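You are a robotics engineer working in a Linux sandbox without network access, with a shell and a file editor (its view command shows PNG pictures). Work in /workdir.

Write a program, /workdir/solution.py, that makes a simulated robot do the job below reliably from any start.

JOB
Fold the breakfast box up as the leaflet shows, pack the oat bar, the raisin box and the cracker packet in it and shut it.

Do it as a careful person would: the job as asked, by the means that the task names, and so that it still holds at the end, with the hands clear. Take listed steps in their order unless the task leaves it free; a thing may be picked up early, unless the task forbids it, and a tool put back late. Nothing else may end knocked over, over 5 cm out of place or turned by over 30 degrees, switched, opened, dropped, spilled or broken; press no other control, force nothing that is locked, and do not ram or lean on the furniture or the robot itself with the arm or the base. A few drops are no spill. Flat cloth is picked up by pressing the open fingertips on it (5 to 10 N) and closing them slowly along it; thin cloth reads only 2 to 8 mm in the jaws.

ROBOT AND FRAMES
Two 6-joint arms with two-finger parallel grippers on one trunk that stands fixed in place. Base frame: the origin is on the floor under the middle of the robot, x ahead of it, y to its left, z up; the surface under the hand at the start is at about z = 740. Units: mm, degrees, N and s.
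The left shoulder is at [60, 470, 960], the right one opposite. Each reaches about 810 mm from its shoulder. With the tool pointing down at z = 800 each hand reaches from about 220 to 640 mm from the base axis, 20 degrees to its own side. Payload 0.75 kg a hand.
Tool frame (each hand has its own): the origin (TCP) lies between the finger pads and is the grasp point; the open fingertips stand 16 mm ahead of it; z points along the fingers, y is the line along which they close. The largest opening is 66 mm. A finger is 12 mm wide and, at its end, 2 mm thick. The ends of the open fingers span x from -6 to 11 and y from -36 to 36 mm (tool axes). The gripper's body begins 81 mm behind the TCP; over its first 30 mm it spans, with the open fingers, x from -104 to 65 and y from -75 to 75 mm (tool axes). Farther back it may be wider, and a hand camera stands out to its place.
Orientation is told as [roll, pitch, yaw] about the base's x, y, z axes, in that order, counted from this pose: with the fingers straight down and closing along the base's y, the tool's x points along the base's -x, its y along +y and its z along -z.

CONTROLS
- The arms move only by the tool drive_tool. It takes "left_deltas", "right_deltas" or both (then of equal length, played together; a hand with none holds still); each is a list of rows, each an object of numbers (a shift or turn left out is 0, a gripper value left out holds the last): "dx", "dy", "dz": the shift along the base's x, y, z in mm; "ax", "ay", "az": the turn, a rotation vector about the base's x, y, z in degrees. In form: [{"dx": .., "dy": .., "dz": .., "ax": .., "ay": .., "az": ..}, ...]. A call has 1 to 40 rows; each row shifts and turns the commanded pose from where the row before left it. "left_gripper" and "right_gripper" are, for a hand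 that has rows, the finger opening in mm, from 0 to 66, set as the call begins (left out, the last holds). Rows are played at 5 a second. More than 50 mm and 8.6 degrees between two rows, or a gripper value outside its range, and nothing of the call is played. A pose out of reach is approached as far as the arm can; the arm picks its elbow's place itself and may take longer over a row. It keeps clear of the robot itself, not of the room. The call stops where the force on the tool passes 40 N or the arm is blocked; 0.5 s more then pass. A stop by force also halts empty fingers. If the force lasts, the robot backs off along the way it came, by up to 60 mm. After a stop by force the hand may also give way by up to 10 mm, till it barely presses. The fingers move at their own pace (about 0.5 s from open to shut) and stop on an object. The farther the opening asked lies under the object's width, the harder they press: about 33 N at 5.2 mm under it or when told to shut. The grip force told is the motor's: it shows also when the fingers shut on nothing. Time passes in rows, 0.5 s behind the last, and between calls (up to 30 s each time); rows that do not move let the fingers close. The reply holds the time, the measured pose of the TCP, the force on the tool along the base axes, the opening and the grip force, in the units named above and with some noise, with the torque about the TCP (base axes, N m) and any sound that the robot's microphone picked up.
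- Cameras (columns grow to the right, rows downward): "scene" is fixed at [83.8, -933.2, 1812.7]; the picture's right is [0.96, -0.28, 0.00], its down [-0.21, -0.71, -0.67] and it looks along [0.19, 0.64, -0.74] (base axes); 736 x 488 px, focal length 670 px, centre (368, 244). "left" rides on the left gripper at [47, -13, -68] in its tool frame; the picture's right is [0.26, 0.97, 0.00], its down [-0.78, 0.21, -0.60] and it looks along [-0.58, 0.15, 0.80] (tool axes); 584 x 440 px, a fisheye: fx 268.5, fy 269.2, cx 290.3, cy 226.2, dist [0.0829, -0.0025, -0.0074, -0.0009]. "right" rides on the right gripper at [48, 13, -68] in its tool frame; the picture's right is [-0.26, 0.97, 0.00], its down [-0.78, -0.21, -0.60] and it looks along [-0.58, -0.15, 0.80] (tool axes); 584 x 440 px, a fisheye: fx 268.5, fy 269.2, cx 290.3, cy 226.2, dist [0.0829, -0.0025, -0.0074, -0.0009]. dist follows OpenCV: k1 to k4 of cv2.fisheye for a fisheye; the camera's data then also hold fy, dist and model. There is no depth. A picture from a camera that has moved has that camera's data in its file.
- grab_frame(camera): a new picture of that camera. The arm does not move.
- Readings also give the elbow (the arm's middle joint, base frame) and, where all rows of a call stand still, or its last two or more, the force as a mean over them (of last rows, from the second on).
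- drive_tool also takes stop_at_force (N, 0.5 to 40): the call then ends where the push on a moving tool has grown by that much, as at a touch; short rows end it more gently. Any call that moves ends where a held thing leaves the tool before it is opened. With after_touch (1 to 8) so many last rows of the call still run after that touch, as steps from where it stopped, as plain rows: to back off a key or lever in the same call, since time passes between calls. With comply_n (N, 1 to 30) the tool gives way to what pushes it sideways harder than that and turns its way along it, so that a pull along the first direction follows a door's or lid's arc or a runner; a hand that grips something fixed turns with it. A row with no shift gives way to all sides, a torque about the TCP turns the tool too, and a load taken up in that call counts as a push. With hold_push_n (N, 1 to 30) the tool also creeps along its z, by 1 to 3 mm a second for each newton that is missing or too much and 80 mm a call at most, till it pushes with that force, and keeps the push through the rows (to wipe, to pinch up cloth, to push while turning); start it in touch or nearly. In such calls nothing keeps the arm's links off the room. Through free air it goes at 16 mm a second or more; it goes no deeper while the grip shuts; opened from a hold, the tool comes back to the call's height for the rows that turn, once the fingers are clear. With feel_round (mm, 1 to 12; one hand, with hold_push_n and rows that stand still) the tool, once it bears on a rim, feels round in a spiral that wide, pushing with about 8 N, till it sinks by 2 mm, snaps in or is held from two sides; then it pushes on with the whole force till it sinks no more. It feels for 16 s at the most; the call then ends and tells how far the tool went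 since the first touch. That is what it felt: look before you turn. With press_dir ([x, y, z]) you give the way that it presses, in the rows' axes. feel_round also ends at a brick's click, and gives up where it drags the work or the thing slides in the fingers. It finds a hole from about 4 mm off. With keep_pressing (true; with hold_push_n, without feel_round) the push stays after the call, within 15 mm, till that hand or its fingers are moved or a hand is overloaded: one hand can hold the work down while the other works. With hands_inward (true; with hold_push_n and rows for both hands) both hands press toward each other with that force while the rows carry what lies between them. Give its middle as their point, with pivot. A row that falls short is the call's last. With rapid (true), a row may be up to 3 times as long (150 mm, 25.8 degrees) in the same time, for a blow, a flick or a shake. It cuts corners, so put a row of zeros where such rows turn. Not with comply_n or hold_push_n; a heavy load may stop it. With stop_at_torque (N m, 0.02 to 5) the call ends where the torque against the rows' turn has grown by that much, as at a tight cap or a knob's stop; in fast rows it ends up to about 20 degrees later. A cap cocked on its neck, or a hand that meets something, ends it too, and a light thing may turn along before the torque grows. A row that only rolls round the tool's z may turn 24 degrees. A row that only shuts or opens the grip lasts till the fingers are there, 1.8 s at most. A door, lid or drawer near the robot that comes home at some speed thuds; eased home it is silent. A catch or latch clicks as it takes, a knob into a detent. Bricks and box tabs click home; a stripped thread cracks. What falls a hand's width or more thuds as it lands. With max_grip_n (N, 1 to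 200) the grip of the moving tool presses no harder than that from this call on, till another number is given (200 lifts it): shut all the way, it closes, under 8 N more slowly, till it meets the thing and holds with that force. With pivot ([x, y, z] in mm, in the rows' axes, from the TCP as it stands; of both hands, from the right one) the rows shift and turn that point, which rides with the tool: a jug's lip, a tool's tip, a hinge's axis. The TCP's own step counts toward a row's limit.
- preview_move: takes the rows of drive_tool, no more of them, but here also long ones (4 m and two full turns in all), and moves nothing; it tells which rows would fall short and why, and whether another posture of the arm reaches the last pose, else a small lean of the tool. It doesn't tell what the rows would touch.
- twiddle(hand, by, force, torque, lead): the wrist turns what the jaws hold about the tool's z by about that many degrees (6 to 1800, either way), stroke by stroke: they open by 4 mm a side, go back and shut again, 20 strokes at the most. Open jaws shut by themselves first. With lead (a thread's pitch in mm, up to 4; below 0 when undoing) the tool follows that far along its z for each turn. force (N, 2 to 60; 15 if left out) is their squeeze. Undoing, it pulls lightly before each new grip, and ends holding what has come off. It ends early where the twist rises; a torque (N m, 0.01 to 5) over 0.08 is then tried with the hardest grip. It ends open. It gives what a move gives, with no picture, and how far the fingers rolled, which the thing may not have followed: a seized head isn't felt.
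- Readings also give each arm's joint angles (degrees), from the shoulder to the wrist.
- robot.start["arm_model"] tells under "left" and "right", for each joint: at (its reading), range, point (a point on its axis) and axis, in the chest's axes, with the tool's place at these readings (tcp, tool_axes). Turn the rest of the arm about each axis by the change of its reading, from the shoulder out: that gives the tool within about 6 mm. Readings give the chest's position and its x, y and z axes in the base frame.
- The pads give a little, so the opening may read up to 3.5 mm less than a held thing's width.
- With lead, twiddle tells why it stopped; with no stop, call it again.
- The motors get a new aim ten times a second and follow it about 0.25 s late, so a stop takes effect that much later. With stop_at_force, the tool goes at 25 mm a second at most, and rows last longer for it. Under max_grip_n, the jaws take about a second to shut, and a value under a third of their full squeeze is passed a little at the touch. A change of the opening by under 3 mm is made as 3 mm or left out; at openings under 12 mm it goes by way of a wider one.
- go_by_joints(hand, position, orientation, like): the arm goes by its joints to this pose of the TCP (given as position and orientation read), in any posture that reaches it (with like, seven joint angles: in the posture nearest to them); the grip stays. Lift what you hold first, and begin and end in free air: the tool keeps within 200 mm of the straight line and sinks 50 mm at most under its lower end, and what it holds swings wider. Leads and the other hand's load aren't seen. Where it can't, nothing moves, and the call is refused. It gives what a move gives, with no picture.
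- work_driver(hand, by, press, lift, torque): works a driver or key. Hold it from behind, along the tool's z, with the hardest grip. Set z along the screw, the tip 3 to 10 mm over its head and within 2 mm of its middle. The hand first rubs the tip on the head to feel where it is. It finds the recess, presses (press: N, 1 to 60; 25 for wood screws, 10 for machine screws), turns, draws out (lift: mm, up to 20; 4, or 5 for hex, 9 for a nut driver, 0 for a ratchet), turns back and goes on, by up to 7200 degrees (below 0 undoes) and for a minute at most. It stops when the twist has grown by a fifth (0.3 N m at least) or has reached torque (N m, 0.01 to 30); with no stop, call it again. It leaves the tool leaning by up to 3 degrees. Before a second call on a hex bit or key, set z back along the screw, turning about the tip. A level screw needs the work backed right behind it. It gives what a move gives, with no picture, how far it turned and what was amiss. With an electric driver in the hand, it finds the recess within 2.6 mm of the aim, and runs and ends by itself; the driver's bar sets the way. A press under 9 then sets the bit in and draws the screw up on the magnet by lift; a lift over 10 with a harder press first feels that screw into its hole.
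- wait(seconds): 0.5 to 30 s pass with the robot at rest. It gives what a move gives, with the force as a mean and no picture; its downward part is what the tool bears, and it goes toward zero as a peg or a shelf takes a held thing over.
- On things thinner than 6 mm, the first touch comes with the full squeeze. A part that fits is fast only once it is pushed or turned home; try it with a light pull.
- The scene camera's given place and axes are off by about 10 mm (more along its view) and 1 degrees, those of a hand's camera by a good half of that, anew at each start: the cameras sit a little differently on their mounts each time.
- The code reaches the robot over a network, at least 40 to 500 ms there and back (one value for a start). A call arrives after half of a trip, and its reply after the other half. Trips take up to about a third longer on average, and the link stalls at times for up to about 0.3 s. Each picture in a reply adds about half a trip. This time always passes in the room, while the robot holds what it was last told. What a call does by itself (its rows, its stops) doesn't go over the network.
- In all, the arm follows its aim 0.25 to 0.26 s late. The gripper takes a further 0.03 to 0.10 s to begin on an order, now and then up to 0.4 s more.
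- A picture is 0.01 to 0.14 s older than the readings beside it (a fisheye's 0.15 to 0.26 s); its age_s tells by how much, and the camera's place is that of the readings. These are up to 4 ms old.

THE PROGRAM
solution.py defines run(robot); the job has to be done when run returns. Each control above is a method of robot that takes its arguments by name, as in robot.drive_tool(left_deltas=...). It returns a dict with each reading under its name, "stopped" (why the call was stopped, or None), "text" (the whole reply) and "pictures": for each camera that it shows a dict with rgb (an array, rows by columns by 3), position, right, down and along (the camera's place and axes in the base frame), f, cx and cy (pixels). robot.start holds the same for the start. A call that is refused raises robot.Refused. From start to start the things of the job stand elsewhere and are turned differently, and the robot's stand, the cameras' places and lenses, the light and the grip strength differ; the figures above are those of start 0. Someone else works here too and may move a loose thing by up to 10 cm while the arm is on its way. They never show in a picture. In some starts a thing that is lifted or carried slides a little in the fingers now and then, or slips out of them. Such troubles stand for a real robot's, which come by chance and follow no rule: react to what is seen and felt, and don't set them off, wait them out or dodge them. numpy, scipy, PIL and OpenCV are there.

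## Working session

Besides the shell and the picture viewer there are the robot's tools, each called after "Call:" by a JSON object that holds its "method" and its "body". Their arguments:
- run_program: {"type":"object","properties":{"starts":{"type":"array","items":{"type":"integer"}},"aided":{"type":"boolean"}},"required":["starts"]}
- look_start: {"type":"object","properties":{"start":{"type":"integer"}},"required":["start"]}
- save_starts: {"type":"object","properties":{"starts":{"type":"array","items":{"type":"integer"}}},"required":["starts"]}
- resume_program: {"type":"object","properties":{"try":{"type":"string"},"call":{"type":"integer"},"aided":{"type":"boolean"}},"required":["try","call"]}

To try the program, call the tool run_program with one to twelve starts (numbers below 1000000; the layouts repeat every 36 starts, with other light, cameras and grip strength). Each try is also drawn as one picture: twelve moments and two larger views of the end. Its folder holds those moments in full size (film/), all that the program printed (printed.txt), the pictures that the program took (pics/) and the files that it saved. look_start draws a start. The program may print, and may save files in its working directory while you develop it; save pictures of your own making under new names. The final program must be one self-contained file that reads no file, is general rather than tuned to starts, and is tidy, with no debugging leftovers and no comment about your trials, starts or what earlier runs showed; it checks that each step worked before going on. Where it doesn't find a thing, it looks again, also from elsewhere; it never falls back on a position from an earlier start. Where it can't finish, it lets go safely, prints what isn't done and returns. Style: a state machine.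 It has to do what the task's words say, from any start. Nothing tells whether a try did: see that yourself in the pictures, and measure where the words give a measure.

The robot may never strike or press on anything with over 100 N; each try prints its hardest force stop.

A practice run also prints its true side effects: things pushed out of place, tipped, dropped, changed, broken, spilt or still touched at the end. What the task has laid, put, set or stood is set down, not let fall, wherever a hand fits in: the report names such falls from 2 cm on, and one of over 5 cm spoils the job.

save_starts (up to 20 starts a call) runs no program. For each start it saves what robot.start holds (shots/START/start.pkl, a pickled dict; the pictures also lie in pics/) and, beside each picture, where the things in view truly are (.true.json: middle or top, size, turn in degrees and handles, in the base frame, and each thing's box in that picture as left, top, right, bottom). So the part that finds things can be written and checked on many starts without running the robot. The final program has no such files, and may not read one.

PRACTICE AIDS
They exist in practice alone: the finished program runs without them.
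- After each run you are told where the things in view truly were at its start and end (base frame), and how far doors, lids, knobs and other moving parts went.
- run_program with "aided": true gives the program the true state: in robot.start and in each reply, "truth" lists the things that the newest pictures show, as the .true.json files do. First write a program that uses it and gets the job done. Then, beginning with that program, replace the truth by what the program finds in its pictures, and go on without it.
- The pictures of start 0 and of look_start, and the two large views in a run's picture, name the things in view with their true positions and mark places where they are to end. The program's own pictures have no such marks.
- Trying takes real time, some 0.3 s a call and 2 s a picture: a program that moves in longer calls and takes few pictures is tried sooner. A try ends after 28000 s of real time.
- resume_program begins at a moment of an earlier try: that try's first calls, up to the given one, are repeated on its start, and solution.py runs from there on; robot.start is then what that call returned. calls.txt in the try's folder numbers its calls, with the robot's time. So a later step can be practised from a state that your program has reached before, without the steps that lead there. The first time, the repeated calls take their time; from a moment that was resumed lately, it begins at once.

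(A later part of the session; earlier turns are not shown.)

```bash
cd /workdir; cat dev/parts/5_rig.py; cat dev/harness.py; cat dev/L.sh; cat dev/off2.py; cat dev/build.sh
```

```text
# ---------------------------------------------------------------- moving the arms

ROW_KEYS = ("dx", "dy", "dz", "ax", "ay", "az")
NO_PUSH = np.zeros(3)


def told_pose(reply, hand):
    rotation = Rotation.from_euler("xyz", reply[hand + "_orientation"], degrees=True).as_matrix()
    return pose(rotation @ TOOL_DOWN, reply[hand + "_position"])


def row(step):
    return dict(zip(ROW_KEYS, map(float, step)))


class Arm:
    """Keeps one arm's command, and learns how far sag and friction leave the arm behind it."""

    def __init__(self, hand, reply):
        self.hand = hand
        self.read(reply)
        self.command, self.aim = told_pose(reply, hand), self.q
        self.slip, self.push = np.zeros(6), NO_PUSH
        # The lag has a fixed part, the sag of shoulder and elbow, and the friction of each joint.
        self.lag = np.r_[np.zeros(6), -0.8, -0.5, 0.08, 0.8, 0.55, 0.2, 0.25, 0.2]
        self.cov = np.diag(np.square([3, 3, 4, 0.7, 0.7, 0.7, 0.4, 0.4, 0.05, 0.25, 0.2, 0.08, 0.08, 0.08]))
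        terms = self.terms(self.q)
        self.lag[:6] = -np.linalg.solve(terms[:, :6], terms @ self.lag)

    def read(self, reply):
        told = np.delete(reply[self.hand + "_joint angles"], 2)
        q = joints_for(self.hand, told_pose(reply, self.hand), told)
        self.q = q if q is not None and abs(q - told).max() < 0.6 else told
        self.width = reply[self.hand + "_width"]
        self.force = np.array(reply[self.hand + "_wrist_force"])

    def jacobian(self, q):
        points, axes, tool = arm_frames(self.hand, q)
        return np.hstack([np.radians(np.cross(axes, tool[:3, 3] - points)), axes]).T, tool

    def terms(self, q):
        jacobian, tool = self.jacobian(q)
        fixed = np.eye(6)
        fixed[3:, 3:] = tool[:3, :3]
        return np.hstack([fixed, (jacobian * weight_torques(self.hand, q))[:, 1:3], jacobian * self.slip])

    def command_for(self, q, push):
        """The command under which the arm comes to these joint readings and pushes with this force."""
        self.slip, self.aim = np.clip(self.slip + (q - self.aim) / 0.2, -1, 1), q
        jacobian, tool = self.jacobian(q)
        lead = self.terms(q) @ self.lag + jacobian @ (jacobian[:3].T @ push / STIFFNESS)
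        return pose(expm(lead[3:]) @ tool[:3, :3], tool[:3, 3] + lead[:3])

    def learn(self):
        """Correct the lag by where the arm has come to rest in free air."""
        terms, (jacobian, tool) = self.terms(self.q), self.jacobian(self.q)
        miss = gap(tool, self.command) - terms @ self.lag
        if np.linalg.norm(miss[:3]) > 7:
            self.cov[:6, :6] += np.diag(miss ** 2)
        play = np.diag(np.square(0.06 + 0.35 * self.lag[8:] * (2 - abs(self.slip))))
        noise = jacobian @ play @ jacobian.T + np.diag([0.3] * 3 + [0.01] * 3)
        gain = self.cov @ terms.T @ np.linalg.inv(terms @ self.cov @ terms.T + noise)
        self.lag = self.lag + gain @ miss
        self.cov = self.cov - gain @ terms @ self.cov + np.diag([0.05] * 3 + [0.002] * 3 + [0] * 8)

    def restart(self):
        """Take up the command anew, after the robot has set it to where the arm is."""
        self.aim, self.slip = self.q, np.zeros(6)
        self.command = self.command_for(self.q, -self.force)
        self.cov[:6, :6] += np.diag([9] * 3 + [0.3] * 3)


class Rig:
    """Moves the hands to true poses; most arguments are dicts by hand."""

    def __init__(self, robot):
        self.robot, self.reply, self.world = robot, robot.start, World()
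        self.arms = {hand: Arm(hand, robot.start) for hand in HANDS}
        self.goal = {hand: self.at(hand) for hand in HANDS}

    def at(self, hand):
        return self.world.tool(hand, self.arms[hand].q)

    def picture(self, hand):
        return Picture(self.robot.grab_frame(camera=hand)["pictures"][hand], hand, self.arms[hand].q)

    def joints(self, hand, tool):
        """Joint readings for a pose, in the usual posture; None out of reach."""
        q = self.world.readings_for(hand, tool, USUAL_JOINTS)
        if q is not None and q[4] < 0:
            q = q * (1, 1, 1, 1, -1, 1) + (0, 0, 0, 180, 0, 180)
        return None if q is None else np.r_[q[:3], wrap(q[3:])]

    def margin(self, hand, tools):
        return min(joint_margin(self.joints(hand, tool)) for tool in tools)

    def clear_of_robot(self, hand, tools):
        """Whether the robot itself finds the hand's way through these poses in reach."""
        poses = [told_pose(self.reply, hand)] + [forward(hand, self.joints(hand, tool)) for tool in tools]
        rows = [row(gap(a, b)) for a, b in zip(poses, poses[1:])]
        return "fall short" not in self.robot.preview_move(**{hand + "_deltas": rows})["text"]

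    def drive(self, **arguments):
        """One call of the robot; returns why it was stopped, if it was."""
        self.reply = self.robot.drive_tool(**arguments)
        for arm in self.arms.values():
            arm.read(self.reply)
            if self.reply["stopped"]:
                arm.restart()
        return self.reply["stopped"]

    def rows_for(self, paths, rest, push):
        """Rows that lead the hands along their paths together, while their pushes change to the given ones."""
        count, joints = max(map(len, paths.values())), {}
        for hand, path in paths.items():
            joints[hand] = [self.arms[hand].aim]
            for tool in path + path[-1:] * (count + rest - len(path)):
                joints[hand].append(self.world.readings_for(hand, tool, joints[hand][-1]))
                if joint_margin(joints[hand][-1]) < 0:
                    raise Setback(f"the {hand} hand cannot reach its goal")
        rows = {hand: [] for hand in paths}
        for k in range(1, count + rest + 1):
            steps = {}
            for hand in paths:
                arm = self.arms[hand]
                force = arm.push + (push.get(hand, arm.push) - arm.push) * min(1, k / count)
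                command = arm.command_for(joints[hand][k], force)
                steps[hand], arm.command = gap(arm.command, command), command
            parts = 1 + int(max(max(np.linalg.norm(step[:3]) / 49.5, np.linalg.norm(step[3:]) / 8.5)
                                for step in steps.values()))
            for hand in paths:
                rows[hand] += [row(steps[hand] / parts)] * parts
        for hand in paths:
            self.arms[hand].push = push.get(hand, self.arms[hand].push)
        return rows

    def play(self, paths, grip, rest, push, options):
        rows = self.rows_for(paths, rest, push)
        openings = {hand + "_gripper": float(np.clip(width, 0, OPEN)) for hand, width in grip.items()}
        for first in range(0, max(map(len, rows.values())), 40):
            deltas = {hand + "_deltas": rows[hand][first:first + 40] for hand in rows}
            if self.drive(**deltas, **openings, **options):
                break
        return self.reply["stopped"]

    def go(self, goals, grip=None, push=None, rest=0, step=40.0, turn=7.0, **options):
        """Move straight through a pose or a list of poses. Card that slips from the jaws does not end the move."""
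        paths = {}
        for hand, tools in goals.items():
            tools = [self.goal[hand]] + (tools if isinstance(tools, list) else [tools])
            paths[hand] = [tool for a, b in zip(tools, tools[1:]) for tool in between(a, b, step, turn)]
        for _ in range(3):
            stopped = self.play(paths, grip or {}, rest, push or {}, options)
            if not stopped:
                self.goal.update({hand: path[-1] for hand, path in paths.items()})
                return
            if "left the tool" not in stopped:
                break
            for hand in HANDS:
                path = paths.get(hand, [self.goal[hand]])
                paths[hand] = path[np.argmin([np.linalg.norm(gap(self.at(hand), tool)) for tool in path]):]
        raise Setback(stopped)

    def glide(self, goals, **options):
        """Move through free air, and see to it that the hands arrive."""
        self.go(goals, rest=1, **options)
        for _ in range(3):
            misses = {hand: np.linalg.norm(gap(self.at(hand), self.goal[hand])[:3]) for hand in goals}
            for hand, miss in misses.items():
                if miss > 30:
                    self.arms[hand].restart()
                    raise Setback(f"the {hand} hand fell short")
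                self.arms[hand].learn()
            if max(misses.values()) < 6:
                return
            self.go({hand: self.goal[hand] for hand in goals}, rest=1)
        raise Setback("a hand is held off its goal")

    def route(self, hand, tool, height):
        """Poses that lead up to a height, across by way of the joints, and down to the goal."""
        up, over = (raised(end, max(0, TABLE + height - apply(end, TIP)[2])) for end in (self.goal[hand], tool))
        first, last = self.joints(hand, up), self.joints(hand, over)
        if first is None or last is None:
            raise Setback(f"the {hand} hand cannot reach its goal")
        count = int(max(abs(last - first).max() / 6, np.linalg.norm(gap(up, over)[:3]) / 40)) + 1
        across = []
        for share in np.arange(1, count) / count:
            tool_here = self.world.tool(hand, first + (last - first) * share)
            level = (1 - share) * apply(up, TIP)[2] + share * apply(over, TIP)[2]
            across.append(raised(tool_here, level - apply(tool_here, TIP)[2]))
        return [up] + across + [over, tool]

    def travel(self, goals, height, **options):
        self.glide({hand: self.route(hand, tool, height) for hand, tool in goals.items()},
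                   push=dict.fromkeys(goals, NO_PUSH), step=45, turn=8, **options)

    def jaws(self, hand, width, force=200):
        """Set the opening, and wait till the fingers are there or press with the force."""
        stopped = self.drive(**{hand + "_deltas": [{"dx": 0.0}], hand + "_gripper": float(width)}, max_grip_n=force)
        if stopped and "left the tool" not in stopped:
            raise Setback(stopped)

    def press(self, hand, force):
        """Trim the downward push till the hand feels this force."""
        arm = self.arms[hand]
        for _ in range(2):
            if abs(force - arm.force[2]) > 3.5:
                self.go({hand: self.goal[hand]}, push={hand: arm.push - Z * np.clip(force - arm.force[2], -8, 12)})

    def insist(self, hand, most=22):
        """Raise the push till the hand is at its goal."""
        arm = self.arms[hand]
        for _ in range(2):
            miss = gap(self.at(hand), self.goal[hand])[:3]
            if np.linalg.norm(miss) > 3:
                jacobian = arm.jacobian(arm.q)[0][:3]
                force = arm.push + 0.8 * np.linalg.solve((jacobian / STIFFNESS) @ jacobian.T + 0.25 * np.eye(3), miss)
                self.go({hand: self.goal[hand]}, push={hand: force * min(1, most / np.linalg.norm(force))})

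    def drag(self, tool_at, start, end, force):
        """Press on something flat and take it along; tool_at(place, height) gives the hands' poses."""
        start, way = np.array(start, float), np.subtract(end, start)
        pressing = dict(hold_push_n=force, press_dir=[0, 0, -1])
        self.glide(tool_at(start, 8), step=10)
        self.go(tool_at(start, 3), rest=3, **pressing)
        first, last = tool_at(start, 3), tool_at(start + way, 3)
        count = int(max(np.linalg.norm(way[:2]) / 8, abs(way[2]) / 2)) + 1
        stages = [tool_at(start + way * share, 3) for share in np.arange(1, count + 1) / count]
        self.go({hand: [stage[hand] for stage in stages] for hand in first},
                push={hand: 0.5 * force * unit(gap(first[hand], last[hand])[:3] + 1e-6) for hand in first}, **pressing)
        self.go(tool_at(start + way, 45), push=dict.fromkeys(first, NO_PUSH), rest=1)
        for hand in first:
            self.arms[hand].cov[2, 2] += 15 ** 2
            self.arms[hand].learn()


import sys,pickle,copy,time,traceback,json,os
sys.path.insert(0,'/workdir/dev')
import final
from final import *
TN={'far side':'left side','near side':'right side','far front ear':'left front ear','near front ear':'right front ear','far back ear':'left back ear','near back ear':'right back ear','front':'front wall','top':'wall top','inner':'inner wall','back':'back wall','lid':'lid','far wing':'left lid wing','near wing':'right lid wing','tuck':'lid flap'}
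SH={k:''.join(w[0] for w in k.split()) if ' ' in k else k for k in TN}
def fmt(a): return '['+' '.join('%.0f'%v if abs(v)>=20 else '%.1f'%v for v in np.ravel(a))+']'
class Proxy:
    def __init__(s,robot): s.robot=robot; s.start=robot.start; s.Refused=robot.Refused; s.n=0; s.truth={}; s.f=open('log.txt','w'); s.t=robot.start['time_s']; s.take(robot.start)
    def take(s,r):
        for t in r.get('truth',[]): s.truth[t['name']]=dict(t,n=s.n)
        s.t=r.get('time_s',s.t)
    def say(s,*a): print(*[fmt(v) if isinstance(v,np.ndarray) else v for v in a],file=s.f,flush=True)
    def __getattr__(s,k):
        def call(**kw):
            r=getattr(s.robot,k)(**kw); s.n+=1; s.take(r)
            if k=='drive_tool':
                if r['stopped']: s.say('   STOP',s.n,r['stopped'][:150])
                for l in r['text'].split('\n'):
                    if l.startswith('heard') or 'short' in l: s.say('   TEXT',s.n,l[:200])
            if k=='preview_move' and 'short' in r['text']: s.say('   PREVIEW',r['text'][:200].replace('\n','|'))
            return r
        return call
def true_place(T):
    b=T['breakfast box']; ref={'front wall':(0,125.7),'back wall':(0,-125.7),'left side':(120.65,0),'right side':(-120.65,0),'inner wall':(0,180),'lid':(0,-246.4)}
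    A=[(0,0)];B=[b['centre'][:2]]
    for k,v in ref.items():
        t=T.get('breakfast box '+k)
        if t and t['n']==b['n'] and t['centre'][2]<743 and abs(t['now'])<2: A.append(v);B.append(t['centre'][:2])
    if len(A)<3: return np.r_[b['centre'][:2],wrap(b['yaw']-180)]
    A=np.array(A)@[1,1j];B=np.array(B)@[1,1j]
    z=((B-B.mean())*np.conj(A-A.mean())).sum(); z/=abs(z); c=B.mean()-z*A.mean()
    return np.array([c.real,c.imag,np.degrees(np.angle(z))])
class Dev(Job):
    verbose=()
    def say(s,*a): s.robot.say(*a)
    def picture(s,hand):
        data=s.robot.grab_frame(camera=hand)['pictures'][hand]; p=Picture(data,hand,s.arms[hand].q)
        p.file=os.getcwd()+'/im_%03d.pkl'%s.robot.n; pickle.dump((data,hand,p.joints,s.world,dict(s.robot.truth)),open(p.file,'wb')); return p
    def true_angles(s): return {k:s.robot.truth['breakfast box '+v]['now'] for k,v in TN.items() if 'breakfast box '+v in s.robot.truth}
    def report(s,tag):
        T=s.robot.truth
        if 'breakfast box' not in T: return s.say(tag,s.robot.n,s.world.place(),getattr(s.world,'fit',''),*['%s %.0f'%(SH[k],v) for k,v in s.world.angles().items() if abs(v)>1])
        tp=true_place(T); ta=s.true_angles(); out=[]
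        for k,v in s.world.angles().items():
            t=ta.get(k)
            if t is not None and (abs(v-t)>3 or (k in s.changed and abs(t)>1)): out.append('%s %.0f/%s'%(SH[k],v,t if T['breakfast box '+TN[k]]['n']>=s.robot.n-1 else '(%s)'%t))
        s.say(tag,s.robot.n,'t%d'%s.robot.t,s.world.place(),'err',s.world.place()-tp,'tilt%d'%T['breakfast box']['tilt'] if T['breakfast box']['tilt'] else '','%d/%d'%tuple(getattr(s.world,'fit',(0,0))),*out)
    def survey(s):
        was=s.fresh; s.changed=list(s.doubts)
        try: super().survey()
        finally:
            if not was: s.report('  survey')
    def watch_lid(s,d):
        s.changed=list(d)
        try: super().watch_lid(d)
        finally: s.report('  lid')
    def survey_blank(s):
        s.changed=[]; super().survey_blank(); s.report('  blank')
    def note_packets(s,p):
        pickle.dump((s.world,p.file,p.hand,p.joints,dict(s.robot.truth)),open('pk_%03d.pkl'%s.robot.n,'wb'))
        seen=super().note_packets(p); T=s.robot.truth
        s.say('  packets',s.robot.n,*['%s %s%s'%(n[:3],fmt(s.packets[n].round()),'e'+fmt(np.r_[s.packets[n][:2]-T[n]['centre'][:2],wrap(s.packets[n][2]-T[n]['yaw'],180)]) if n in T else '') for n in seen])
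        return seen
    def go(s,goals,*a,**kw):
        super().go(goals,*a,**kw)
        fr=sys._getframe(1); 
        while fr.f_code.co_name in('glide','travel','swing','insist','press','drag'): fr=fr.f_back
        if fr.f_code.co_name in s.verbose:
            B=s.world.box(); ta=s.true_angles(); out=[]
            for h in goals: out+=[h[0],apply(inverse(B)@s.at(h),TIP),'e',B[:3,:3].T@gap(s.goal[h],s.at(h))[:3],'F',(B[:3,:3].T@s.arms[h].force).round().astype(int).tolist(),'w%.0f'%s.arms[h].width]
            b=s.robot.truth.get('breakfast box')
            s.say('    %s:%d'%(fr.f_code.co_name,fr.f_lineno-fr.f_code.co_firstlineno),s.robot.n,*out,*['%s=%s'%(SH[k],ta.get(k)) for k in s.doubts],*(b['centre'][:2] if b else ''))
    def step(s):
        d={k:v for k,v in s.__dict__.items() if k not in('robot','reply')}
        pickle.dump((d,s.robot.n,s.robot.truth),open('step_%03d.pkl'%s.robot.n,'wb'))
        if s.state in s.stop: raise KeyboardInterrupt
        s.say(s.state.upper(),s.robot.n); super().step()
    def attempt(s,name,limit): return super().attempt(name,min(limit,s.limit if name.startswith('setback') else s.tries))
for name in ('drag_blank','move_box','nudge_packet','move_packet','nip','sweep','fold_ears','break_wall_top','lock_front','break_back_wall','raise_back_wall','fold_wing','fold_tuck','shut_lid','let_go'):
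    def wrapped(s,*a,_n=name,**k):
        s.say('  >',_n,*[v for v in a if isinstance(v,(str,list))]); return getattr(Job,_n)(s,*a,**k)
    setattr(Dev,name,wrapped)
_obs=World.observe
def observe(w,pictures,doubts=None,panels=NAMES):
    J=CUR[0]; before=copy.deepcopy(w); ok=_obs(w,pictures,doubts,panels)
    pickle.dump((before,[(p.file,p.hand,p.joints) for p in pictures],doubts,panels,dict(J.robot.truth),w),open('obs_%03d.pkl'%J.robot.n,'wb'))
    if not ok or J.state in('find_box','lay_out') and 'cal' in J.verbose: J.changed=[]; J.report('  observe %s'%ok)
    return ok
CUR=[None]
def dev_run(robot,resume=None,stop=(),verbose=(),limit=3,tries=99,before=None):
    P=Proxy(robot); J=Dev(P); CUR[0]=J; World.observe=observe; J.changed=[]
    final.print=lambda *a: (P.say('PRINT',*a),print(*a))
    if resume:
        d,P.n,T=pickle.load(open('/workdir/runs/'+resume,'rb')); J.__dict__.update(d); P.truth=T
    J.stop,J.verbose,J.limit,J.tries=stop,verbose,limit,tries
    try:
        if before: before(J)
        J.run()
    except KeyboardInterrupt: pass
    except Exception: P.say(traceback.format_exc()[-900:])
    P.say('END',P.n,'t',P.t)
#!/bin/bash
# logs of the newest run number (or the one given), optionally filtered
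n=${1:-$(ls /workdir/runs | tail -1 | cut -c1-3)}
for d in /workdir/runs/${n}_*; do echo "== $(basename $d)"; grep -v '^$' $d/log.txt | sed 's/  */ /g' | cut -c1-230; done
from harness import *
import glob
def loadpic(f,hand=None,joints=None):
    if f.endswith('pkl'): d,hand,joints,w,T=pickle.load(open(f,'rb'))
    else: d=json.load(open(f[:-4]+'.json')); d['rgb']=cv2.imread(f)[...,::-1]; w=T=None
    p=Picture(d,hand,joints); p.file=f; p.rgb=np.asarray(d['rgb']); p.world=w; p.truth=T; return p
def evid(p): return cv2.resize(cv2.cvtColor((p.card*127+128).astype(np.uint8),cv2.COLOR_GRAY2BGR),None,fx=2,fy=2)[::-1,::-1]
def tile(ims,cols,out='/workdir/pics/m.png'):
    h=max(i.shape[0] for i in ims); w=max(i.shape[1] for i in ims); rows=(len(ims)+cols-1)//cols
    M=np.zeros((rows*h,cols*w,3),np.uint8)
    for k,im in enumerate(ims): M[k//cols*h:k//cols*h+im.shape[0],k%cols*w:k%cols*w+im.shape[1]]=im
    cv2.imwrite(out,M)
def draw(w,p,scale=1):
    im=cv2.resize(p.rgb[...,::-1].copy(),None,fx=scale,fy=scale,interpolation=cv2.INTER_CUBIC if scale>1 else cv2.INTER_AREA)
    px=p.project(apply(inverse(w.camera(p))@w.box(),box_outline(w.angles())))
    for o in np.split(px,OUTLINE_STARTS): cv2.polylines(im,[np.round(((o+.5)*scale-.5)*16).astype(np.int32)],True,(255,0,0),1,cv2.LINE_AA,4)
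    im=im[::-1,::-1].copy(); cv2.putText(im,os.path.basename(p.file)[:-4],(3,14),0,0.5,(0,255,255),1); return im
np.set_printoptions(precision=1,suppress=True,linewidth=200)
#!/bin/bash
cat /workdir/dev/parts/[1-6]_*.py > /workdir/dev/final.py
python3 -c "import sys; sys.path.insert(0,'/workdir/dev'); import final"
```

```bash
cd /workdir; sed -n 1,400p dev/parts/6_job.py
```

```text
# ---------------------------------------------------------------- the job

# Places of the box (x, y, yaw) at which the hands reach its parts.
SIDE_PLACE = {"near": (400, -55, 0), "far": (376, -52, 0)}
FRONT_PLACE = (382, -45, 0)
LID_PLACE = (386, 150, 0)
PLACE_TOLERANCE = (10, 14, 4)
WORK_AREAS = [rectangle((395, -200, 0), 340, 670), rectangle((388, 50, 0), 276, 500)]
WALL = 48.3
LID_FLAP = 39.6

# Views (x, y, height, heading, lean, aside) from which the box and the packets are sought.
BOX_VIEWS = [{"left": (350, 230, 230, -90, 15), "right": (330, -190, 260, 0, 0)},
             {"left": (300, 90, 190, -45, 15), "right": (380, -350, 180, 90, 12)},
             {"left": (420, 110, 170, -120, 20), "right": (300, -270, 170, 40, 15)},
             {"left": (330, 60, 210, 0, 0, -22), "right": (400, -330, 220, -20, -10, 10)}]
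PACKET_VIEWS = [(330, 230, 270, 0, -5), (430, 330, 240, -90, -5), (400, 150, 230, -20, 10), (330, 380, 220, 0, -15),
                (420, 60, 200, -90, 15, -15)]
# Views of the blank at its first place that make the estimate of the arms sharp.
GAUGING_VIEWS = [{"left": (370, 120, 110, 0, 10, -15), "right": (380, -330, 130, 90, 30)},
                 {"left": (420, 150, 120, -90, 35), "right": (340, -240, 120, 0, 15, 10)},
                 {"left": (390, 110, 130, 90, -25), "right": (420, -260, 150, 90, -5, -15)},
                 {"left": (350, 130, 120, -30, -15), "right": (390, -230, 130, -90, -25)},
                 {"left": (400, 140, 140, -90, 5, 20), "right": (350, -260, 110, 60, 10, 20)}]

STEPS = {"find_box": "finding the box", "make_room": "moving the packets aside", "lay_out": "laying the blank out",
         "side_walls": "the side walls", "ears": "the ears", "front_wall": "the front wall",
         "move_tray": "moving the tray", "back_wall": "the back wall", "wings": "the lid's wings",
         "tuck": "the lid's flap", "pack": "packing", "shut": "shutting the lid"}


class Job(Rig):
    """The state machine. Each state returns the name of the next one."""

    def __init__(self, robot):
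        super().__init__(robot)
        self.state, self.attempts = "find_box", Counter()
        self.doubts, self.packets, self.fresh = {}, {}, False

    def run(self):
        try:
            while self.state != "done":
                self.step()
            print("The box is folded, packed and shut.")
        except GiveUp as reason:
            self.let_go()
            left = list(STEPS.values())[list(STEPS).index(self.state):]
            print(f"Gave up ({reason}). Not done: {', '.join(left)}.")

    def step(self):
        try:
            self.state = getattr(self, self.state)()
        except (Setback, self.robot.Refused) as reason:
            self.attempt("setbacks at " + STEPS[self.state], 8)
            print(f"Setback at {STEPS[self.state]}: {reason}")
            self.let_go()

    def attempt(self, name, limit):
        """Count a try; returns how many went before it."""
        self.attempts[name] += 1
        if self.attempts[name] > limit:
            raise GiveUp(f"{name}: {limit} tries")
        return self.attempts[name] - 1

    def let_go(self):
        """Open the fingers a little, and draw the hands back and up."""
        self.goal = {hand: self.at(hand) for hand in HANDS}
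        self.fresh = False
        for hand in HANDS:
            back = self.goal[hand] @ pose(position=-40 * Z)
            clear = raised(back, max(0, TABLE + self.headroom() - apply(back, TIP)[2]))
            try:
                self.jaws(hand, min(OPEN, self.arms[hand].width + 14))
                self.go({hand: [back, clear]}, push={hand: NO_PUSH}, step=20)
            except (Setback, self.robot.Refused):
                self.goal[hand] = self.at(hand)

    # -------------------------------------------------------------- looking

    def angle(self, crease):
        return self.world.angles()[crease]

    def headroom(self):
        """A height at which the fingertips pass over the box."""
        return max(110, box_outline(self.world.angles())[:, 2].max() + 45)

    def expect(self, doubts):
        """Note that the hands are about to change these creases: (expected, least, most) for each."""
        self.doubts.update(doubts)
        self.fresh = False

    def lookouts(self, turn):
        """Poses from which the hands see the whole box; each turn gives other ones."""
        rear = -430 if self.state in ("wings", "tuck") else -190
        height, aside = max(200, self.headroom()), (0, -50, 40)[turn % 3]
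        box = self.world.box()
        return {"left": box @ slanted((aside, 190, height), -20, X),
                "right": box @ slanted((aside, rear, height), 20, -X)}

    def survey(self):
        """Measure the box's place and the creases in doubt, unless nothing has been touched since the last time."""
        for turn in range(4):
            if self.fresh:
                return
            self.travel(self.lookouts(turn), self.headroom(), grip=dict.fromkeys(HANDS, OPEN))
            pictures = [self.picture(hand) for hand in HANDS]
            self.world.loosen(10, 3)
            for name, angle in self.world.angles().items():
                if abs(angle) > 0.5:
                    self.world.set_crease(name, angle, 3.0)
            if turn:
                self.world.loosen(60, 15)
                self.world.x[World.BOX] = self.world.search(pictures, self.world.place(), (100, 100, 20))
            if self.world.observe(pictures, self.doubts):
                self.doubts, self.fresh = {}, True
        if not self.fresh:
            raise Setback("the box is not made out")

    def glance(self, hand):
        """Make sure, from close by, that the box is still where it was."""
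        pictures = [self.picture(hand)]
        place, before = self.world.sketch(pictures, {}), self.world.place()
        coverage, outline = self.world.coverage(pictures), box_outline(self.world.angles())
        if np.abs((place - before) / (1, 1, 0.25)).max() > 12 and \
                coverage(place, outline) - coverage(before, outline) > 600:
            raise Setback("the box has been moved")

    def seek_packet(self, name):
        """Find a packet that lies on the table, first where it was last seen; returns its place."""
        views = [facing(*view) for view in PACKET_VIEWS]
        if name in self.packets:
            views.insert(0, self.view_of(self.packets.pop(name)))
        for view in views:
            self.travel({"left": view}, self.headroom(), grip={"left": OPEN})
            self.note_packets(self.picture("left"))
            if name in self.packets:
                return self.packets[name]
        raise Setback(f"the {name} is not found")

    def view_of(self, place):
        """A pose from which the left camera looks down on a place."""
        away = np.subtract(place[:2], shoulder("left")[:2])
        reach = np.linalg.norm(away)
        spot = shoulder("left")[:2] + unit(away) * min(reach, 540)
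        return facing(max(spot[0], 290), spot[1], max(130, self.headroom()), bearing(away),
                      np.interp(reach, (450, 680), (-8, 15)))

    def note_packets(self, picture):
        """Note the place of each packet that the picture shows well; returns their names."""
        fits = {name: find_packet(picture, self.world.camera(picture), packet) for name, packet in PACKETS.items()}
        seen = {name: fit[0] for name, fit in fits.items() if fit and fit[1] > 0.75 and fit[0][1] > -150}
        self.packets.update(seen)
        return list(seen)

    def footprint(self, name, margin, place=None):
        packet = PACKETS[name]
        return rectangle(self.packets[name] if place is None else place,
                         packet.length + 2 * margin, packet.width + 2 * margin)

    def box_footprint(self, place=None):
        box = self.world.box() if place is None else on_table(*place)
        return apply(box, box_outline(self.world.angles()))[:, :2]

    # -------------------------------------------------------------- the states

    def find_box(self):
        self.attempt("finding the box", 3)
        sightings = Counter()
        for views in BOX_VIEWS:
            self.travel({hand: facing(*view) for hand, view in views.items()}, 150, grip=dict.fromkeys(HANDS, OPEN))
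            for hand in reversed(HANDS):
                pictures = [self.picture(hand)]
                if not sightings:
                    self.world.x[World.BOX] = self.world.search(pictures, np.array([390, -125, 0]), (100, 160, 28))
                if self.world.observe(pictures):
                    sightings[hand] += 1
        return "make_room" if min(sightings[hand] for hand in HANDS) >= 2 else "find_box"

    def make_room(self):
        return "make_room" if self.shift_a_packet() else "lay_out"

    def lay_out(self):
        self.survey_blank()
        if not self.lies_at(SIDE_PLACE["near"]):
            self.attempt("laying the blank out", 6)
            self.drag_blank(SIDE_PLACE["near"])
            return "lay_out"
        for views in GAUGING_VIEWS:
            self.travel({hand: facing(*view) for hand, view in views.items()}, 110)
            for hand in HANDS:
                self.world.observe([self.picture(hand)])
        self.fresh = False
        return "side_walls"

    def side_walls(self):
        self.survey()
        for end in ENDS:
            if self.angle(end + " side") < 80:
                self.attempt(end + " side wall", 10)
                if not self.lies_at(SIDE_PLACE[end]):
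                    self.move_box(SIDE_PLACE[end])
                else:
                    self.fold_side(end)
                return "side_walls"
        return "ears"

    def ears(self):
        self.survey()
        for hand, pair in (("right", "back"), ("left", "front")):
            ends = [end for end in ENDS if self.angle(f"{end} {pair} ear") < 65]
            if ends:
                self.attempt(pair + " ears", 6)
                if not self.lies_at(FRONT_PLACE):
                    self.move_box(FRONT_PLACE)
                else:
                    self.fold_ears(hand, pair, ends)
                return "ears"
        return "front_wall"

    def front_wall(self):
        self.survey()
        front, top, inner = (self.angle(name) for name in ("front", "top", "inner"))
        if front > 80:
            return "move_tray"
        self.attempt("front wall", 14)
        if not self.lies_at(FRONT_PLACE):
            self.move_box(FRONT_PLACE)
        elif front < 10 and 2 * front + top + inner < 5:
            self.expect({"inner": (9, 0, 30)})
            self.nip("left", "inner", 0, 45.3, inside=11, lean=12)
        elif top + inner < 35:
            self.break_wall_top()
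        else:
            self.lock_front()
        return "front_wall"

    def move_tray(self):
        self.survey()
        if self.lies_at(LID_PLACE):
            return "back_wall"
        self.attempt("moving the tray", 8)
        if not self.shift_a_packet():
            self.move_box(LID_PLACE)
        return "move_tray"

    def back_wall(self):
        self.survey()
        if self.attempts["raised back wall"] and self.angle("back") > 14:
            return "wings"
        self.attempt("back wall", 8)
        if not self.lies_at(LID_PLACE):
            self.move_box(LID_PLACE)
        elif self.angle("back") + self.angle("lid") < 7:
            self.break_back_wall()
        else:
            self.raise_back_wall()
            self.attempts["raised back wall"] += 1
        return "back_wall"

    def wings(self):
        self.survey()
        for end in ENDS:
            if self.angle(end + " wing") < 82:
                self.attempt(end + " wing", 7)
                if not self.lies_at(LID_PLACE):
                    self.move_box(LID_PLACE)
                else:
                    self.fold_wing(end)
                return "wings"
        return "tuck"

    def tuck(self):
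        self.survey()
        if self.angle("tuck") > 48:
            return "pack"
        self.attempt("the lid's flap", 6)
        if not self.lies_at(LID_PLACE):
            self.move_box(LID_PLACE)
        else:
            self.fold_tuck()
        return "tuck"

    def pack(self):
        self.survey()
        for name in PACKETS:
            if not self.is_packed(name):
                self.attempt("packing the " + name, 6)
                self.seek_packet(name)
                if not self.is_packed(name):
                    berth = self.world.box() @ pose(rot(Z, PACKETS[name].berth[2]), (*PACKETS[name].berth[:2], CARD))
                    self.move_packet(name, berth)
                return "pack"
        return "shut"

    def shut(self):
        self.survey()
        if self.angle("back") > 78 and self.angle("back") + self.angle("lid") > 174:
            return "done"
        self.attempt("shutting the lid", 6)
        if not self.lies_at(LID_PLACE, slack=1.5) and self.angle("back") + self.angle("lid") < 60:
            self.move_box(LID_PLACE)
        else:
            self.shut_lid()
        return "shut"

    # -------------------------------------------------------------- moving the box

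    def lies_at(self, place, slack=1.0):
        return (np.abs(self.world.place() - place) < slack * np.array(PLACE_TOLERANCE)).all()

    def survey_blank(self):
        """Measure the flat blank's place, wherever on the table it lies."""
        self.travel({hand: facing(*view) for hand, view in BOX_VIEWS[1].items()}, 110)
        pictures = [self.picture(hand) for hand in HANDS]
        self.world.loosen(10, 3)
        if not self.world.observe(pictures):
            self.world.loosen(60, 15)
            self.world.x[World.BOX] = self.world.search(pictures, self.world.place(), (100, 100, 20))
            if not self.world.observe(pictures):
                raise Setback("the box is not made out")

    def pressing_pose(self, hand, points, width):
        """A function of a point and a height: the fingertips press there, leaning as far as reach needs."""
        def tool(point, height, lean):
            away = bearing(np.mean(points, 0) - shoulder(hand)[:2])
            return seated(facing(*point, 0, away if lean else 0, lean), width, height)

        for lean in (0, 15, 25, 33, 41, 48):
            if self.margin(hand, [tool(point, height, lean) for point in points for height in (0, 110)]) > 8:
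                return lambda point, height: tool(point, height, lean)
        raise Setback(f"the {hand} hand cannot reach its goal")

    def drag_blank(self, target):
        start = self.world.place()
        across = np.clip(380 - apply(self.world.box(), (0, -230, 0))[0], -60, 60)
        spots = {"left": (0, 170, 0), "right": (across, -230, 0)}
        poses = {hand: self.pressing_pose(hand, [apply(on_table(*place), spot)[:2] for place in (start, target)], 10)
                 for hand, spot in spots.items()}

        def tool_at(place, height):
            return {hand: poses[hand](apply(on_table(*place), spots[hand])[:2], CARD + height) for hand in HANDS}

        self.expect({})
        self.travel(tool_at(start, 40), 110, grip=dict.fromkeys(HANDS, 10))
        self.glance("left")
        self.drag(tool_at, start, target, 7)
        self.world.x[World.BOX] = target

    def side_grip(self, box, tilt=0.0, height=25):
        """The left hand's pose astride the near side wall, with the tray tilted about its back edge."""
        return box @ turn_about((0, -101.6, CARD / 2), X, tilt) @ slanted((-96.5, 30, height), -35, -X)

    def take_side_wall(self):
        self.travel({"left": self.side_grip(self.world.box(), height=75)}, self.headroom(), grip={"left": 34})
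        self.glance("left")
        self.glide({"left": self.side_grip(self.world.box())}, step=20)
        self.jaws("left", 0)

    def leave_side_wall(self, box):
        self.jaws("left", 34)
        self.go({"left": self.side_grip(box, height=90)})

    def move_box(self, target):
        """Slide the box by its near side wall if that stands, and else under the fingertips."""
        if self.angle("near side") < 70:
            return self.drag_blank(target)
        self.expect({})
        self.take_side_wall()
        self.go({"left": self.side_grip(on_table(*target))}, step=15, turn=3, rest=1)
        self.world.x[World.BOX] = target
        self.leave_side_wall(self.world.box())

    # -------------------------------------------------------------- moving the packets

    def in_the_way(self, name, place=None):
        areas = WORK_AREAS + [np.vstack([self.box_footprint(), self.box_footprint(SIDE_PLACE["near"])])]
        return any(overlap(self.footprint(name, 0, place), area) for area in areas)

    def crowded(self, name, outline):
        return any(overlap(outline, self.footprint(other, 0)) for other in self.packets if other != name)

    def is_packed(self, name):
        if name not in self.packets:
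            return False
        corners = np.column_stack([self.footprint(name, 0), np.full(4, TABLE)])
        return np.abs(apply(inverse(self.world.box()), corners)[:, :2]).max() < 86

    def shift_a_packet(self):
        """Move one packet out of the room that the box needs; False if none is left in it."""
        if not self.packets or self.state == "move_tray":
            self.packets = {}
            for name in PACKETS:
                if name not in self.packets:
                    self.seek_packet(name)
        blocking = [name for name in PACKETS if name not in self.packets or self.in_the_way(name)]
        if not blocking:
            return False
        name = min(blocking, key=lambda n: np.linalg.norm(self.packets.get(n, shoulder("left"))[:2] - shoulder("left")[:2]))
        self.attempt("moving the " + name, 8)
        self.seek_packet(name)
```

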